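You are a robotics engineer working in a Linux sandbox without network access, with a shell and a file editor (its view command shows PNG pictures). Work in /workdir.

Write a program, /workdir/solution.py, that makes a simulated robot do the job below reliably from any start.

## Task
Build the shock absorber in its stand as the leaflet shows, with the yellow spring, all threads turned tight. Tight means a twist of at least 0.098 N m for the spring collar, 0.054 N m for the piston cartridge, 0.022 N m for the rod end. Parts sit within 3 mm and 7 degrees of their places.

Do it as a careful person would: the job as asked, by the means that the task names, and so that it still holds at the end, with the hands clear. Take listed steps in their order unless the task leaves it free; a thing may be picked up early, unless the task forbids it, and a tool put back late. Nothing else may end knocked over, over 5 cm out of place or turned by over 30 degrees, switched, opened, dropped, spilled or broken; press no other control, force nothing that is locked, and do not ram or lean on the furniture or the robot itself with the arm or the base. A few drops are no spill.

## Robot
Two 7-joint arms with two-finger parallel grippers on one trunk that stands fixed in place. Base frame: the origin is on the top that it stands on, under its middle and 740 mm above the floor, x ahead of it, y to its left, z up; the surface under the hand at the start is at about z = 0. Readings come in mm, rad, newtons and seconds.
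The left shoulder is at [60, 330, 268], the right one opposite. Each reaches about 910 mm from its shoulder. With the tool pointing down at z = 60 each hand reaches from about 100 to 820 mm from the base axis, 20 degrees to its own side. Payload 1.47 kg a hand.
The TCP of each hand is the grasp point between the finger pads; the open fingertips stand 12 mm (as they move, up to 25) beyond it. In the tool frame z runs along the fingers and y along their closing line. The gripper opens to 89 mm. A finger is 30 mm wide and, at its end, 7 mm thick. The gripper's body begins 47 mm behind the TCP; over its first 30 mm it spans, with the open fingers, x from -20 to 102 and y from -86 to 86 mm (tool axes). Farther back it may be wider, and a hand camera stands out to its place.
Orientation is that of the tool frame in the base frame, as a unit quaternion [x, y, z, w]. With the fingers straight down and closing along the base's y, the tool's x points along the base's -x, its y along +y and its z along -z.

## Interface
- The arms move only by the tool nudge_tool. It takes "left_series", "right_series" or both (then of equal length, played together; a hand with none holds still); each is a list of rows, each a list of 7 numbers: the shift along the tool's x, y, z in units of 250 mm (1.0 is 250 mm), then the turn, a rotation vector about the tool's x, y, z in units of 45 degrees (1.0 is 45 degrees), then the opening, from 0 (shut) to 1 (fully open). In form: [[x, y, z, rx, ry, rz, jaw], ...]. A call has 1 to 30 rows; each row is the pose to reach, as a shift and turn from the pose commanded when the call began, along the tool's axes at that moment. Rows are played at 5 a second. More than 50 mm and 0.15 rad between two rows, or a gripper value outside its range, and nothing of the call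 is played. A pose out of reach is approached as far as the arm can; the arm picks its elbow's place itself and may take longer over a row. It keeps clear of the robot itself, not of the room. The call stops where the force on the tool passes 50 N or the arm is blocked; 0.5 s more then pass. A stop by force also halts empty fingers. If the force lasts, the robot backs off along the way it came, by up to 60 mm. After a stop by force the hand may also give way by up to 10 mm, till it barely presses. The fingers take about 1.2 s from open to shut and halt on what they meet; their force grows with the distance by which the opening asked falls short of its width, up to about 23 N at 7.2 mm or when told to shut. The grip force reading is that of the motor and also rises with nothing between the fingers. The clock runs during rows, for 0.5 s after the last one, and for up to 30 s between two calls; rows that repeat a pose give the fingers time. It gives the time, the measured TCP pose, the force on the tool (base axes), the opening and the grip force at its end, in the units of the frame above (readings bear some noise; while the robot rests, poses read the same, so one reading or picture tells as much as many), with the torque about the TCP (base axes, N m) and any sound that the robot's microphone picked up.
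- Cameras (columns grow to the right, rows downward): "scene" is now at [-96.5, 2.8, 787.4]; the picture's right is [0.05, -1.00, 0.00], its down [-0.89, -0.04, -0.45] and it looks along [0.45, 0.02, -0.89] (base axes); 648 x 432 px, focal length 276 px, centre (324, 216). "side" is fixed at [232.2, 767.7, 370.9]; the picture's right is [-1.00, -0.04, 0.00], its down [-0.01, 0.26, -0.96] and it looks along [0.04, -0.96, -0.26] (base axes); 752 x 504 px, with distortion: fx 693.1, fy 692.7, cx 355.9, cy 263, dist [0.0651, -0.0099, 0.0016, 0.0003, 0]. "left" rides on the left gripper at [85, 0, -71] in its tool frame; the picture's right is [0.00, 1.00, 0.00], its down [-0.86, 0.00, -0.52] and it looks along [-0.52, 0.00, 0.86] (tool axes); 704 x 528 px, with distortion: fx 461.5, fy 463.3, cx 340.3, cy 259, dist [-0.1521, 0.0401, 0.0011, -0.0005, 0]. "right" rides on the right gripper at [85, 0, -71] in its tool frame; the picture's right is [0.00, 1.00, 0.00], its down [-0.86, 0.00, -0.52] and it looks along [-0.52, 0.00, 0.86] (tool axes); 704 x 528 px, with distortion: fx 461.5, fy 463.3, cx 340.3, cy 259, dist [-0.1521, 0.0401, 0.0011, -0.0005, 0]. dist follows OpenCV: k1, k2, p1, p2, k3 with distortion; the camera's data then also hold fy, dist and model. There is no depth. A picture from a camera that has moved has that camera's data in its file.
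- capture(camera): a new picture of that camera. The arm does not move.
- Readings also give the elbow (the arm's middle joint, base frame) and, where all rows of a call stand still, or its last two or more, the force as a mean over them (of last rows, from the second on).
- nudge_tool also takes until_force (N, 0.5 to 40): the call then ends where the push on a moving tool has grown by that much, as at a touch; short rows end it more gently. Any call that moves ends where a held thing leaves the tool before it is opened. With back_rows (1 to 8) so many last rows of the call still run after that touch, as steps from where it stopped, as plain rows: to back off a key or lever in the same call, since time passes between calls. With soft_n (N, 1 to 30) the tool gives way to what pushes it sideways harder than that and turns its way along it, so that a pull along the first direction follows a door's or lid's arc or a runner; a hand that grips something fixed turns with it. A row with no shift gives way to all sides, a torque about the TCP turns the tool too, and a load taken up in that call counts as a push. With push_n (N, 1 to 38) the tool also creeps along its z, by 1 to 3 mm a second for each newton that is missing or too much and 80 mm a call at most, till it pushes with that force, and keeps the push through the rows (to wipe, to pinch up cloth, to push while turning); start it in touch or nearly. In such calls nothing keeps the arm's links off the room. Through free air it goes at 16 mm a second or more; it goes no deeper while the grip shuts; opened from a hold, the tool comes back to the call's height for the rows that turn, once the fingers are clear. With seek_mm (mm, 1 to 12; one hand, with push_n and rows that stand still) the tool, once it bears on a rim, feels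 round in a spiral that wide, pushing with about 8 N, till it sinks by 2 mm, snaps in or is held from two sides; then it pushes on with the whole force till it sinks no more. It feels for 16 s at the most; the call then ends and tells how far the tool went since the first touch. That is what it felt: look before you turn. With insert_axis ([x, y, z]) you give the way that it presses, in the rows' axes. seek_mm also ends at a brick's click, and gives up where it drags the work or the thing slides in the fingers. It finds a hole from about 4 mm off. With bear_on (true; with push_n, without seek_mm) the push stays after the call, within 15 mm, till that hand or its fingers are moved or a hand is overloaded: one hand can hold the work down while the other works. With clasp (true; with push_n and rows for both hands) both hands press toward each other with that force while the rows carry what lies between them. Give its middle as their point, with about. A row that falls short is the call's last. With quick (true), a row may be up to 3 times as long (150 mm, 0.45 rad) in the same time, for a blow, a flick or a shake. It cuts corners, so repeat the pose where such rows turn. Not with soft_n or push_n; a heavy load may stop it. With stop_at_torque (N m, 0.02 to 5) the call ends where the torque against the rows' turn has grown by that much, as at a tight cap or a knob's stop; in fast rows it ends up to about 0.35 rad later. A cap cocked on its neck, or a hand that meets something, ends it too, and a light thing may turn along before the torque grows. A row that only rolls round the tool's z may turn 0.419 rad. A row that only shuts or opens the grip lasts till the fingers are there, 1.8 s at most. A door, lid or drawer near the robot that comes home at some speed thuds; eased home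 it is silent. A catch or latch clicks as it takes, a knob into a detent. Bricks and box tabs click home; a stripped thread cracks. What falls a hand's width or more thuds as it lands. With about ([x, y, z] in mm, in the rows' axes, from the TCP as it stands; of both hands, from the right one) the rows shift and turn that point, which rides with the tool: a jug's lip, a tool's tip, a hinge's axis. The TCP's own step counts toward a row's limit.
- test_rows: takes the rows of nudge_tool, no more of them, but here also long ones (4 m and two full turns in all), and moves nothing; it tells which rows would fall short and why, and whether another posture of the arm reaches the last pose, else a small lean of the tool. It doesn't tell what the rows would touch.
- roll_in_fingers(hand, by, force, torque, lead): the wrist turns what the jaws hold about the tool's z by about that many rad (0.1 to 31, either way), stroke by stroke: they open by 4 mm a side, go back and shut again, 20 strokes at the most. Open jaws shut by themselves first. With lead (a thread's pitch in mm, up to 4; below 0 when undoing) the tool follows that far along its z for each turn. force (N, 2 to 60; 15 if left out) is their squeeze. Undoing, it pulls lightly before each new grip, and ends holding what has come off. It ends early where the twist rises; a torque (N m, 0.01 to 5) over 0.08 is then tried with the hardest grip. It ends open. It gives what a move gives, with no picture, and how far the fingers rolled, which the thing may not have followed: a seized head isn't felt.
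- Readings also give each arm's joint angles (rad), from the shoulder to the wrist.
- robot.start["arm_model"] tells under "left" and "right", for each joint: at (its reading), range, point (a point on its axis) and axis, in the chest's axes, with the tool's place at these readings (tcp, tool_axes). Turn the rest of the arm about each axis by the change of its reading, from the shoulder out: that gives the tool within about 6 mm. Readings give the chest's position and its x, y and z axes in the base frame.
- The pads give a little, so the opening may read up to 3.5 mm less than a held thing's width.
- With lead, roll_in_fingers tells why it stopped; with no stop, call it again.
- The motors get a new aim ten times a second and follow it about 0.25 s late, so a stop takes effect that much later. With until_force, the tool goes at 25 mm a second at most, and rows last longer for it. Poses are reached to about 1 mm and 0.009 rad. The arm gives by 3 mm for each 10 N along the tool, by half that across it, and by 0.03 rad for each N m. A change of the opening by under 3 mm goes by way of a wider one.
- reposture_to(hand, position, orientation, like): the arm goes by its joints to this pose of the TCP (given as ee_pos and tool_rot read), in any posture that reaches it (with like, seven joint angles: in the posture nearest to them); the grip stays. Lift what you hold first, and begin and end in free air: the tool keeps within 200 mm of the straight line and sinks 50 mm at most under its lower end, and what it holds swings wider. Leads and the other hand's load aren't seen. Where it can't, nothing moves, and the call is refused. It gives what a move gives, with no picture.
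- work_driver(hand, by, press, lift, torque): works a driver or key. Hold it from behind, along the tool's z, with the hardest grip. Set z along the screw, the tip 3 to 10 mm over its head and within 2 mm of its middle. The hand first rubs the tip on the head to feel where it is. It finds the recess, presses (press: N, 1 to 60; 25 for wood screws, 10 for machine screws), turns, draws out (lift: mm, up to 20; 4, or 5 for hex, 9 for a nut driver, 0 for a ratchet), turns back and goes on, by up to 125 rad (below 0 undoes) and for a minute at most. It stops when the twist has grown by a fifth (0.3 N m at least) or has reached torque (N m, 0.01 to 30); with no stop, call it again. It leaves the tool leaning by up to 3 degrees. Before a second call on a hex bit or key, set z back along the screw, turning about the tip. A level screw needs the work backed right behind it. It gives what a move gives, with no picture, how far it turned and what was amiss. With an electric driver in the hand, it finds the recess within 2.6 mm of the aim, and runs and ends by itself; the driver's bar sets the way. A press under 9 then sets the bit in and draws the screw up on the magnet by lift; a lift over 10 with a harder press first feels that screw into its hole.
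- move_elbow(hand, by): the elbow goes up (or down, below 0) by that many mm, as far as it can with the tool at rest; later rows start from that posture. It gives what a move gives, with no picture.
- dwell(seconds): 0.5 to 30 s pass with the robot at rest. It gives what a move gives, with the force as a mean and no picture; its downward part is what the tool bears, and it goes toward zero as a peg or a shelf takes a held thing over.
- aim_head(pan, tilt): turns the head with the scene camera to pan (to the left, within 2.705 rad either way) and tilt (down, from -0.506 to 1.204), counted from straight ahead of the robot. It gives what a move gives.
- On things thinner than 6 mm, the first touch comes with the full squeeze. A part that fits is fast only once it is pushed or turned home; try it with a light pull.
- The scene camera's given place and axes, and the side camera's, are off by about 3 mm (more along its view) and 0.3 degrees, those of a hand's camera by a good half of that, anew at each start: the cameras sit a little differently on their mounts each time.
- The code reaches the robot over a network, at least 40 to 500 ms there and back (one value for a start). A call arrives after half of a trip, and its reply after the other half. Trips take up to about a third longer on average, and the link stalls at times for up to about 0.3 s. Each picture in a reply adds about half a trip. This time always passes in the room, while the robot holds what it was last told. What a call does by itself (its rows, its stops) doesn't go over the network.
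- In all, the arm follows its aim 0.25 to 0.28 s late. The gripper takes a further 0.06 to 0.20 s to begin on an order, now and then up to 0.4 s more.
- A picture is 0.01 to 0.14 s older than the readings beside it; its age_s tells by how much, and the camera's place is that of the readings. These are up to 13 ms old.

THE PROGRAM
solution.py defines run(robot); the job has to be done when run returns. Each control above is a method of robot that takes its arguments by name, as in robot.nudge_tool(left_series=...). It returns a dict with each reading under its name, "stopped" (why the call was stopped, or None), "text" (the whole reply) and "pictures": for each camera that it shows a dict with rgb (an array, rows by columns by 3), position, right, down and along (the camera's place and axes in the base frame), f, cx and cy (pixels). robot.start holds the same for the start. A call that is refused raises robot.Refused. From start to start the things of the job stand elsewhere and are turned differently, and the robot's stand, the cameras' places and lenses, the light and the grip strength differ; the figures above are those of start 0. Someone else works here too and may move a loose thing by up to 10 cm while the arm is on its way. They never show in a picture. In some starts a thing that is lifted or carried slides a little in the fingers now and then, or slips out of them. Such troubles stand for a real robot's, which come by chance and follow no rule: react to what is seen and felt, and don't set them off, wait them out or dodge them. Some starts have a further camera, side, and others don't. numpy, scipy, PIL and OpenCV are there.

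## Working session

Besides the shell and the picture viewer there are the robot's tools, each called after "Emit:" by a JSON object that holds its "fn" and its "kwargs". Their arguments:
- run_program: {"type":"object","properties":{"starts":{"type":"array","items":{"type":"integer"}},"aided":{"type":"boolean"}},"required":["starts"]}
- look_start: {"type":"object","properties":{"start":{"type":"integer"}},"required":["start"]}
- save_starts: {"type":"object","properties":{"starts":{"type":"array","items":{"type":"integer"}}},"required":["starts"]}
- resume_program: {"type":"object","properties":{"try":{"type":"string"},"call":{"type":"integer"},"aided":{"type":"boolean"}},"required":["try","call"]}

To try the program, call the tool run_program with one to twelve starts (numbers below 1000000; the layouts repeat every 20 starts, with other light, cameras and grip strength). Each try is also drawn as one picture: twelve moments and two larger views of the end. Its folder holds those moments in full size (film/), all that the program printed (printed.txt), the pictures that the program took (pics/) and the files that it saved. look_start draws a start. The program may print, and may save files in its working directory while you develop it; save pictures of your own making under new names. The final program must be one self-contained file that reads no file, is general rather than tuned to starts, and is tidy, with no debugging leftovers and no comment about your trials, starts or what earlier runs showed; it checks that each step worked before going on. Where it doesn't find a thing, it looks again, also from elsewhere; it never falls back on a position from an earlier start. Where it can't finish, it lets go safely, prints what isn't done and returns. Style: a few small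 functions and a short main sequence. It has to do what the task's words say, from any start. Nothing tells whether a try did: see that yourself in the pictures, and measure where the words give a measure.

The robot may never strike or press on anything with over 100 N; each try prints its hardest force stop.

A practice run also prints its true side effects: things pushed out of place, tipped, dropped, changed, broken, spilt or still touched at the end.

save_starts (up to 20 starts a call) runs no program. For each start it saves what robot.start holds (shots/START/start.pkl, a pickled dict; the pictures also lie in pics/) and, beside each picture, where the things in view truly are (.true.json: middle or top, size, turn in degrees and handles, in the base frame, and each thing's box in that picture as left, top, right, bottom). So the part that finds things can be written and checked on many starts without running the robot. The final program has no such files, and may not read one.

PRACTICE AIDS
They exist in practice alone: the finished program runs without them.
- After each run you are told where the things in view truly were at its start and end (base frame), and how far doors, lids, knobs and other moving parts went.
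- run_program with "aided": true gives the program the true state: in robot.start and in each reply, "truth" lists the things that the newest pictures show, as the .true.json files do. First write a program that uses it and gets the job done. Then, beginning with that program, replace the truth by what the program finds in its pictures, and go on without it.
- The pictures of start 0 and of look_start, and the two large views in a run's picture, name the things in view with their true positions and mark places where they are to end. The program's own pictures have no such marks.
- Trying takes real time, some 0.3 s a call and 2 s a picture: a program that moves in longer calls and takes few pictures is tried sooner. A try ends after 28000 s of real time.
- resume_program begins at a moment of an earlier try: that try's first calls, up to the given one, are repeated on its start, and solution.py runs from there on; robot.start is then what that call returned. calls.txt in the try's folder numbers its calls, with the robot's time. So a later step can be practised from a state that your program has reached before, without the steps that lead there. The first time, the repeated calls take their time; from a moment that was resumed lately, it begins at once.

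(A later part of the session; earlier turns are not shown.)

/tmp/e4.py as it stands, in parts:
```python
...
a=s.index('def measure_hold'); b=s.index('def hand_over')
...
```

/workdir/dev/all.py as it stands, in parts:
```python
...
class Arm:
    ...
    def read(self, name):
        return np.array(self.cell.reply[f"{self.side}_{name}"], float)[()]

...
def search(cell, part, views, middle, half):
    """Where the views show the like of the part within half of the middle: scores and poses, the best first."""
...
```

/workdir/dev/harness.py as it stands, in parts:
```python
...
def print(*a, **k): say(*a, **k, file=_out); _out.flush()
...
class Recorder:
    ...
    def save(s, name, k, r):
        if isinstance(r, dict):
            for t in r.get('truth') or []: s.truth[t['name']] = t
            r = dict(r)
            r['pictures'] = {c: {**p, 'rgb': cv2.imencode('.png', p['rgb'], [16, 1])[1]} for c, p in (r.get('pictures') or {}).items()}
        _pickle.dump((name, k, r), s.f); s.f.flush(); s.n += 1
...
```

```bash
cd /workdir && cp /tmp/final_candidate_3.py final_3.py && cat > solution.py <<'E'
def run(robot):
    s = robot.start
    print(s.get("stopped"))
    print(s.get("text", "")[:1500])
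    for k in ("clock", "right_ee_pos", "right_ft_force", "right_torque"):
        print(k, s[k])
    r = robot.test_rows(right_series=[[0, 0, k * 0.02, 0, 0, 0, 0.4] for k in range(1, 9)])
    print(r["text"][:900])
E
grep -n roll_in runs/038_start143/calls.txt; tail -130 runs/038_start143/calls.txt | awk '{printf "%s %s %s; ", $1,$2,$4}'; ls runs/038_start143/pics | grep png | tail -32 | tr '\n' ' '; grep -n -A8 'def done' src/d_parts.py
```

```text
214:214 478.0 s roll_in_fingers
215:215 499.4 s roll_in_fingers
218:218 514.5 s roll_in_fingers
275:275 705.7 s roll_in_fingers
277:277 718.9 s roll_in_fingers
575:575 1383.5 s roll_in_fingers
577:577 1445.4 s roll_in_fingers
579:579 1483.2 s roll_in_fingers
606:606 1545.4 s roll_in_fingers
607:607 1557.0 s roll_in_fingers
515 1203.9 reposture_to; 516 1205.0 nudge_tool; 517 1205.2 capture; 518 1206.7 reposture_to; 519 1208.8 reposture_to; 520 1210.0 nudge_tool; 521 1210.2 capture; 522 1212.0 reposture_to; 523 1217.0 reposture_to; 524 1218.2 nudge_tool; 525 1218.3 capture; 526 1226.0 nudge_tool; 527 1230.9 reposture_to; 528 1232.0 nudge_tool; 529 1232.2 capture; 530 1235.2 nudge_tool; 531 1236.4 nudge_tool; 532 1237.9 nudge_tool; 533 1239.6 nudge_tool; 534 1242.2 nudge_tool; 535 1244.6 reposture_to; 536 1245.7 nudge_tool; 537 1245.9 capture; 538 1250.7 reposture_to; 539 1251.8 nudge_tool; 540 1252.0 capture; 541 1257.3 reposture_to; 542 1258.4 nudge_tool; 543 1258.6 capture; 544 1261.7 nudge_tool; 545 1267.2 reposture_to; 546 1269.9 nudge_tool; 547 1271.0 nudge_tool; 548 1272.9 nudge_tool; 549 1274.1 nudge_tool; 550 1275.2 nudge_tool; 551 1276.9 nudge_tool; 552 1278.4 nudge_tool; 553 1281.8 nudge_tool; 554 1286.3 reposture_to; 555 1291.1 reposture_to; 556 1292.2 nudge_tool; 557 1294.3 nudge_tool; 558 1294.5 capture; 559 1298.4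 reposture_to; 560 1299.5 nudge_tool; 561 1299.8 capture; 562 1302.2 reposture_to; 563 1304.0 reposture_to; 564 1305.1 nudge_tool; 565 1305.3 capture; 566 1309.6 reposture_to; 567 1312.4 nudge_tool; 568 1313.9 nudge_tool; 569 1315.0 nudge_tool; 570 1317.4 nudge_tool; 571 1319.3 nudge_tool; 572 1320.4 nudge_tool; 573 1321.5 nudge_tool; 574 1323.2 nudge_tool; 575 1383.5 roll_in_fingers; 576 1384.6 nudge_tool; 577 1445.4 roll_in_fingers; 578 1446.5 nudge_tool; 579 1483.2 roll_in_fingers; 580 1484.8 nudge_tool; 581 1486.3 nudge_tool; 582 1489.7 nudge_tool; 583 1492.5 reposture_to; 584 1493.7 nudge_tool; 585 1495.8 nudge_tool; 586 1499.5 reposture_to; 587 1501.4 nudge_tool; 588 1501.7 capture; 589 1503.6 reposture_to; 590 1504.7 nudge_tool; 591 1504.9 capture; 592 1507.2 reposture_to; 593 1510.5 reposture_to; 594 1511.6 nudge_tool; 595 1511.9 capture; 596 1515.5 nudge_tool; 597 1518.4 reposture_to; 598 1522.3 reposture_to; 599 1523.5 nudge_tool; 600 1525.9 nudge_tool; 601 1527.0 nudge_tool; 602 1528.2 nudge_tool; 603 1530.3 nudge_tool; 604 1532.0 nudge_tool; 605 1533.9 nudge_tool; 606 1545.4 roll_in_fingers; 607 1557.0 roll_in_fingers; 608 1558.5 nudge_tool; 609 1561.8 nudge_tool; 610 1563.8 nudge_tool; 611 1565.6 reposture_to; 612 1566.8 nudge_tool; 613 1567.0 capture; 614 1569.0 reposture_to; 615 1570.2 nudge_tool; 616 1570.4 capture; 617 1572.5 reposture_to; 618 1573.6 nudge_tool; 619 1573.8 capture; 620 1577.1 nudge_tool; 621 1579.4 reposture_to; 622 1580.5 nudge_tool; 623 1583.0 nudge_tool; 624 1584.1 nudge_tool; 625 1585.2 nudge_tool; 626 1587.3 nudge_tool; 627 1589.0 nudge_tool; 628 1590.3 nudge_tool; 629 1591.4 nudge_tool; 630 1592.9 nudge_tool; 631 1596.3 nudge_tool; 632 1598.4 nudge_tool; 633 1601.0 reposture_to; 634 1602.1 nudge_tool; 635 1602.3 capture; 636 1604.4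 reposture_to; 637 1605.5 nudge_tool; 638 1605.7 capture; 639 1609.4 reposture_to; 640 1610.5 nudge_tool; 641 1610.8 capture; 642 1613.3 nudge_tool; 643 1616.0 reposture_to; 644 1617.2 nudge_tool; 476_right.png 481_right.png 486_right.png 501_right.png 505_left.png 508_left.png 523_right.png 526_right.png 529_right.png 533_right.png 539_right.png 544_right.png 548_right.png 569_right.png 573_right.png 577_right.png 581_right.png 589_right.png 592_left.png 596_left.png 611_left.png 614_right.png 618_right.png 643_left.png 646_left.png 650_left.png 669_left.png 672_left.png 675_left.png 691_left.png 694_left.png 697_left.png 38:    def done(self):
39-        return self.height is not None and abs(self.height - self.seat) < (1.5 * self.tight if self.torque else 2.5)
40-
41-    def solids(self, pose=None):
42-        return super().solids(self.pose if pose is None else pose)
43-
44-    def spun(self, pose, views, others, favour=0.0):
45-        """The fitted pose with its turn about the axis put right: the eye is fitted by itself, turned every way."""
46-        if self.round:
```

Emit:
{"fn": "resume_program", "kwargs": {"try": "038_start151", "call": 241}}

```text
start 151: the program ran to its end; ended at 534 s after 1 calls; force stops 0; side effects: none; picture: runs/039_start151/film.png
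truly, at the start (base frame, mm): shock body middle [224.0, 26.0, 47.0], turned -90.0 degrees; bump stop middle [181.0, 73.0, 14.0], turned -13.0 degrees; yellow spring middle [114.0, -107.0, 13.0], turned -95.0 degrees; spring cup middle [364.0, -151.0, 15.0], turned -86.0 degrees; spring collar middle [68.0, -73.0, 4.0], turned -52.0 degrees; piston cartridge middle [124.0, -264.0, 34.0], turned -41.0 degrees; rod end middle [370.0, 164.0, 13.0], turned 58.0 degrees; shock leaflet middle [532.0, -96.0, 133.0], turned -95.0 degrees; green spring middle [309.0, -269.0, 48.0], turned -90.0 degrees; shock board middle [269.0, -84.0, 12.0], turned -90.0 degrees; shock stand middle [239.0, -84.0, 21.0], turned -90.0 degrees
truly, at the end (base frame, mm): shock body middle [239.0, -84.0, 51.0], turned -96.0 degrees; bump stop middle [181.0, 73.0, 14.0], turned -13.0 degrees; yellow spring middle [114.0, -107.0, 13.0], turned -95.0 degrees; spring cup middle [364.0, -151.0, 15.0], turned -86.0 degrees; spring collar middle [239.0, -84.0, 43.0], turned -174.0 degrees; piston cartridge middle [124.0, -264.0, 34.0], turned -41.0 degrees; rod end middle [370.0, 164.0, 13.0], turned 58.0 degrees; green spring middle [309.0, -269.0, 48.0], turned -90.0 degrees; shock stand middle [239.0, -84.0, 21.0], turned -91.0 degrees; shock board middle [269.0, -84.0, 12.0], turned -90.0 degrees; shock leaflet middle [532.0, -96.0, 133.0], turned -95.0 degrees
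None
clock: 533.9
left_ee_pos: [339.5, 380.0, 400.4]
left_tool_rot: [-0.706, 0.708, -0.001, 0.001]
left_ft_force: [0.2, 0.5, -0.3]
left_torque: [-0.02, 0.01, 0.0]
left_grip_width: 88.8
left_finger_force: 0.1
left_joint angles: [-0.096, -0.616, -0.051, 2.091, -0.03, 1.665, -1.712]
left_elbow: [-66.8, 319.2, 538.0]
right_ee_pos: [136.6, -255.7, 48.1]
right_tool_rot: [0.912, 0.318, -0.244, 0.085]
right_ft_force: [0.1, 0.0, -0.3]
right_torque: [-0.01, -0.02, 0.0]
right_grip_width: 33.5
right_finger_force: 0.1
right_joint angles: [0.716, -0.438, 0.009, 3.047, 0.033, 1.054, 0.028]
right_elbow: [1.5, -379.2, 555.8]
right hand out of reach, approached as far as the arm can: row 9 (row 9: the arm would meet the robot's body; short by 5.0 mm and 0.0 rad)
right joints allow a turn about the tool's z of: [0.0, -0.524]
chest position: [0.0, -0.0, 267.9]
chest axes: [[1.0, 0.0, 0.0], [0.0, 1.0, 0.0], [0.0, 0.0, 1.0]]
head pan, tilt: [-0.002, 1.1]
clock 533.9
right_ee_pos [136.6, -255.7, 48.1]
right_ft_force [0.1, 0.0, -0.3]
right_torque [-0.01, -0.02, 0.0]
right hand would fall short: row 1, 2, 3, 4, 5, 6, 7, 8 (row 1: the arm would meet the robot's body; short by 5.0 mm and 0.0 rad; no clear posture reaches the last pose from here; it does with the tool turned by [0.175, 0.14, -0.14] rad about the base axes)
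```

```bash
cd /workdir && cp final_3.py solution.py && md5sum solution.py
```

```text
312afdad7a5505ef9840ece8884ede87  solution.py
```

```bash
cd /workdir && md5sum solution.py final_3.py /tmp/final_candidate_3.py runs/038_start143/solution.py; python - <<'E'
from PIL import Image, ImageDraw
d='runs/038_start143/pics/'
names=['611_left','614_right','643_left','646_left','650_left','669_left','691_left','694_left','697_left']
W=Image.new('RGB',(3*470,3*352))
for i,n in enumerate(names):
    im=Image.open(d+n+'.png').convert('RGB').crop((117,88,587,440)); ImageDraw.Draw(im).text((4,4),n,fill=(255,255,0)); W.paste(im,((i%3)*470,(i//3)*352))
W.save('/tmp/s143.png')
E
```

```text
312afdad7a5505ef9840ece8884ede87  solution.py
312afdad7a5505ef9840ece8884ede87  final_3.py
312afdad7a5505ef9840ece8884ede87  /tmp/final_candidate_3.py
312afdad7a5505ef9840ece8884ede87  runs/038_start143/solution.py
```

View /tmp/s143.png

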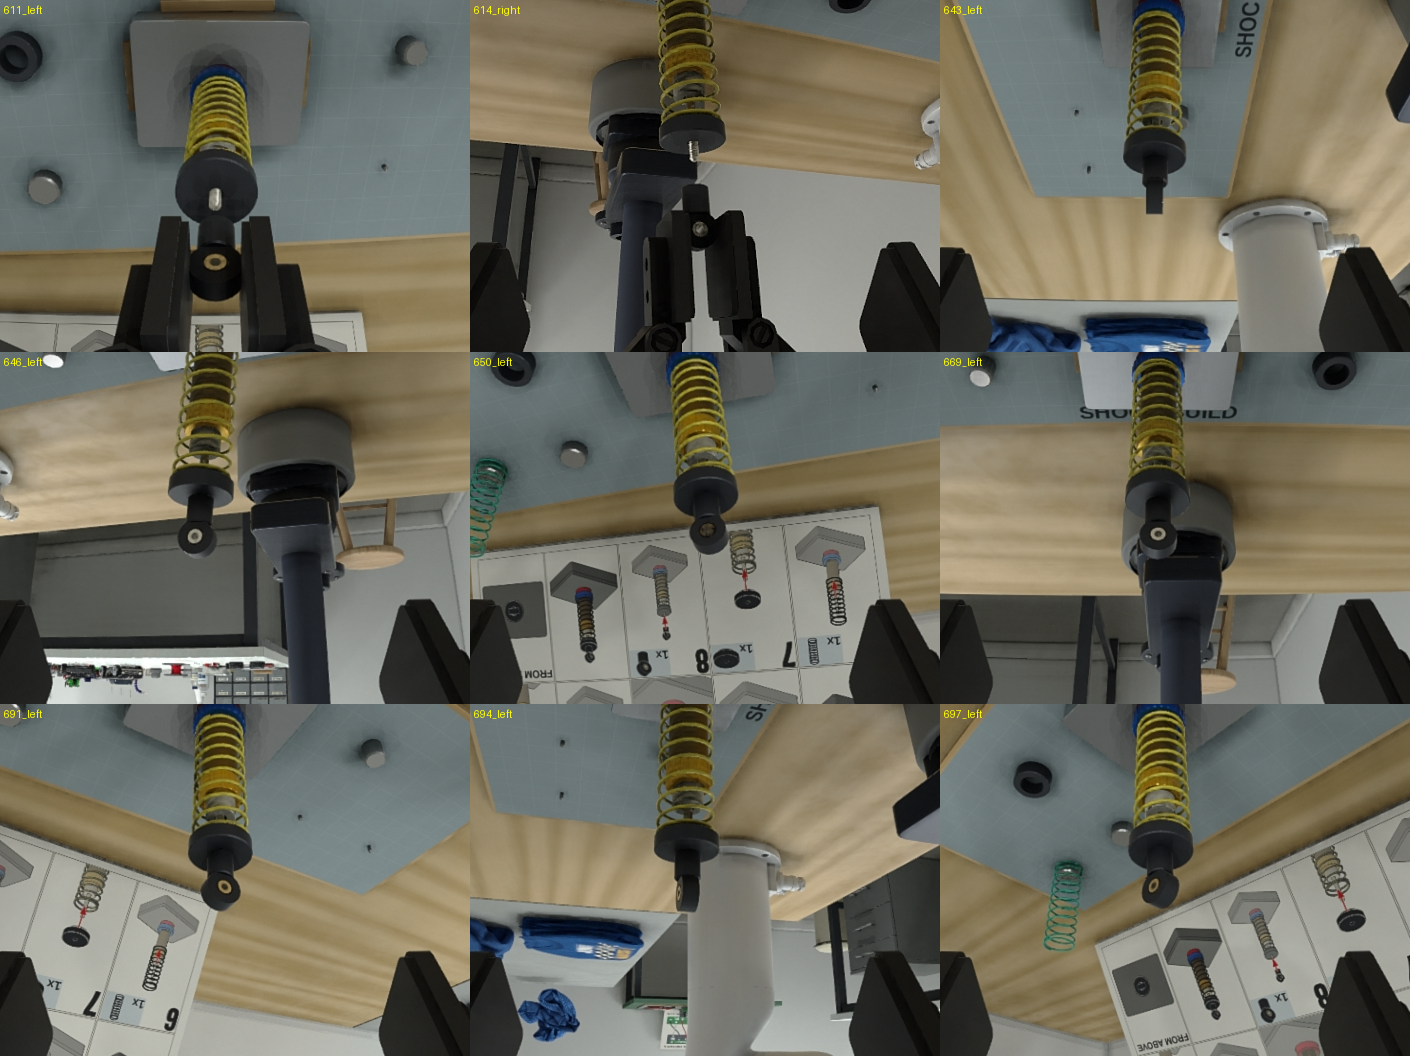

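```bash
cd /workdir && cat runs/033_start*/out.txt | grep -iE 'twist' | sed -E 's/[0-9]+\.[0-9]+/#/g; s/-?[0-9]+/#/g' | cut -c1-260 | sort | uniq -c | sort -rn | head; echo; grep -iE -B1 -A1 'twist' runs/033_start85/out.txt | cut -c1-420 | head -30; grep -n 'torque' src/d_parts.py | head
```

```text
     46 ['fingers rolled: #', 'strokes: #', 'stopped: the twist at the wrist rose to the torque asked for']
      2 ['stops so far: #', 'fingers rolled: #', 'strokes: #', 'stopped: the twist at the wrist rose to the torque asked for']
      2 [#] rolled right t # [#, -#, #] F [#, #, #] T [#, #, #] w # # the twist at the wrist rose to the torque asked for
      1 [#] rolled right t # [#, -#, #] F [-#, -#, -#] T [-#, -#, #] w # # the twist at the wrist rose to the torque asked for
      1 [#] rolled right t # [#, -#, #] F [-#, -#, -#] T [#, #, -#] w # # the twist at the wrist rose to the torque asked for
      1 [#] rolled right t # [#, -#, #] F [-#, -#, #] T [-#, #, -#] w # # the twist at the wrist rose to the torque asked for
      1 [#] rolled right t # [#, -#, #] F [-#, -#, #] T [#, #, #] w # # the twist at the wrist rose to the torque asked for
      1 [#] rolled right t # [#, -#, #] F [-#, #, -#] T [-#, #, #] w # # the twist at the wrist rose to the torque asked for
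      1 [#] rolled right t # [#, -#, #] F [-#, #, -#] T [#, -#, #] w # # the twist at the wrist rose to the torque asked for
      1 [#] rolled right t # [#, -#, #] F [-#, #, -#] T [#, #, #] w # # the twist at the wrist rose to the torque asked for

['fingers rolled: 16.93', 'strokes: 6']
[184] rolled left t 443.5 [238.6, -133.4, 65.2] F [0.3, 0.1, 0.5] T [-0.01, 0.02, -0.01] w 42.6 0.0 the twist at the wrist rose to the torque asked for
['fingers rolled: 2.164', 'strokes: 3', 'stopped: the twist at the wrist rose to the torque asked for']
[185] rolled left t 456.1 [239.0, -133.5, 65.0] F [0.0, 0.1, 0.0] T [0.02, 0.01, -0.01] w 42.7 0.1 the twist at the wrist rose to the torque asked for
['fingers rolled: 0.035', 'strokes: 2', 'stopped: the twist at the wrist rose to the torque asked for']
axis [0.42, 0.42, 0.41] [ 0.06 -0.4  19.82] [ 0.29  1.8  88.79]
--
[ 0.48 -0.44 76.2 ] 76.0
[246] rolled right t 639.3 [239.3, -134.7, 109.2] F [0.5, 0.1, -0.3] T [-0.03, -0.02, 0.05] w 29.8 0.1 the twist at the wrist rose to the torque asked for
['fingers rolled: 19.164', 'strokes: 8', 'stopped: the twist at the wrist rose to the torque asked for']
[250] rolled right t 654.7 [239.8, -134.2, 108.7] F [0.3, 0.2, -0.9] T [-0.01, 0.02, -0.02] w 30.8 0.1 the twist at the wrist rose to the torque asked for
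['fingers rolled: 0.035', 'strokes: 2', 'stopped: the twist at the wrist rose to the torque asked for']
axis [0.55, 0.57, 0.57] [ 0.18  0.15 19.95] [ 0.19 -2.98 88.88]
--
['fingers rolled: 19.548', 'strokes: 7']
[517] rolled left t 1310.0 [239.0, -131.2, 166.1] F [0.5, 0.0, -0.1] T [-0.02, 0.0, -0.02] w 22.3 0.0 the twist at the wrist rose to the torque asked for
['fingers rolled: 18.291', 'strokes: 8', 'stopped: the twist at the wrist rose to the torque asked for']
[519] rolled left t 1322.4 [239.0, -133.0, 168.0] F [-0.2, -0.3, 0.9] T [-0.03, 0.03, 0.04] w 22.8 0.0 the twist at the wrist rose to the torque asked for
['fingers rolled: 0.035', 'strokes: 2', 'stopped: the twist at the wrist rose to the torque asked for']
axis [0.46, 0.44, 0.26] [ 0.06 -0.   20.02] [  0.97   5.51 139.49]
18:    seat: that height once it is built in. play: how far above its seat its thread begins. torque: what that needs.
21:    def __init__(self, name, colour, pieces, bands, gate, seat, play=0.0, torque=0.0, painted=slice(None)):
24:        self.gate, self.seat, self.play, self.torque = gate, seat, play, torque
39:        return self.height is not None and abs(self.height - self.seat) < (1.5 * self.tight if self.torque else 2.5)
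91:        Part("spring collar", "blue", [Piece(14.2, 0.15, 7.85, 9.9)], [(0.5, 7.5, 28.2, ANY_SPIN)], gate=89, seat=39, play=3, torque=0.098),
93:             [(16.5, 27.5, 19.8, ANY_SPIN)], gate=89, seat=73, play=3, torque=0.054, painted=slice(3, 4)),
99:             [(14, 22, 14.5, [0, 180]), (1, 11, 10.6, [90, 270]), (1, 11, 10.6, [0, 180])], gate=140, seat=132, play=5, torque=0.022),
```

```bash
cd /workdir && python - <<'E'
import ast,re,tokenize,io
s=open('solution.py').read(); t=ast.parse(s)
names={n.id for n in ast.walk(t) if isinstance(n,ast.Name) and isinstance(n.ctx,ast.Load)}|{n.attr for n in ast.walk(t) if isinstance(n,ast.Attribute) and isinstance(n.ctx,ast.Load)}
defs=[n.name for n in ast.walk(t) if isinstance(n,(ast.FunctionDef,ast.ClassDef))]
imps=[(a.asname or a.name) for n in ast.walk(t) if isinstance(n,(ast.Import,ast.ImportFrom)) for a in n.names]
consts=[x.id for n in t.body if isinstance(n,ast.Assign) for tg in n.targets for x in ast.walk(tg) if isinstance(x,ast.Name)]
print('unused',[d for d in defs+imps+consts if d not in names and not d.startswith('__')])
print([l.strip() for l in s.splitlines() if 'print(' in l])
print([k.string for k in tokenize.generate_tokens(io.StringIO(s).readline) if k.type==tokenize.COMMENT])
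print([l.strip() for l in s.splitlines() if re.search(r'truth|pickle|open\(|imread|imwrite|\.save|start \d|run \d|earlier',l)])
E
head -20 solution.py
for d in runs/037_start* runs/038_start*; do cmp -s $d/solution.py solution.py && echo -n "same " ; done; echo; cat runs/03[78]_start*/printed.txt | sort | uniq -c | sort -rn; grep -lE 'slipped' runs/03[78]_start*/printed.txt
```

```text
unused ['run']
['print(f"Trying again: {trouble}.")', 'print(f"Trying again: {trouble}.")', 'print("The shock absorber is built.")', 'print(f"Stopped: {trouble}. Not done: {\', \'.join([*missing, \'setting it straight\'])}.")']
['# ---------------------------------------------------------------- geometry', '# ---------------------------------------------------------------- the arms', '# ---------------------------------------------------------------- pictures', '# ---------------------------------------------------------------- fitting shapes to pictures', '# ---------------------------------------------------------------- the parts', '# ---------------------------------------------------------------- the work place', '# ---------------------------------------------------------------- finding the parts', '# ---------------------------------------------------------------- taking hold of a part', '# ---------------------------------------------------------------- building a part in', '# ---------------------------------------------------------------- the job']
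[]
"""Builds the shock absorber in its stand as the leaflet shows.

Lengths are in mm. A pose is a 4 x 4 matrix in the base frame. A part's own z axis points from its foot,
which is its origin, to the end that is up in the finished shock absorber.
"""
from collections import namedtuple
from contextlib import suppress
from functools import cached_property, lru_cache, reduce
from itertools import combinations, islice, product

import cv2
import numpy as np
from scipy.ndimage import gaussian_filter1d
from scipy.optimize import least_squares
from scipy.spatial.transform import Rotation


class Trouble(Exception):
    """A step did not work out; it may be tried again."""

same same same same same same same same same same same same same same same same 
     16 The shock absorber is built.
      4 Trying again: no way to hand the rod end over.
      3 Trying again: the hand met something on its way to the piston cartridge.
      2 Trying again: the yellow spring slipped out of the fingers.
      2 Trying again: the bump stop slipped out of the fingers.
      1 Trying again: turning the rod end ended: the grip shut on nothing.
      1 Trying again: the spring cup slipped out of the fingers.
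      1 Trying again: the shock body slipped out of the fingers.
      1 Trying again: the fingers did not close on the spring collar.
runs/037_start140/printed.txt
runs/037_start144/printed.txt
runs/038_start147/printed.txt
runs/038_start150/printed.txt
```

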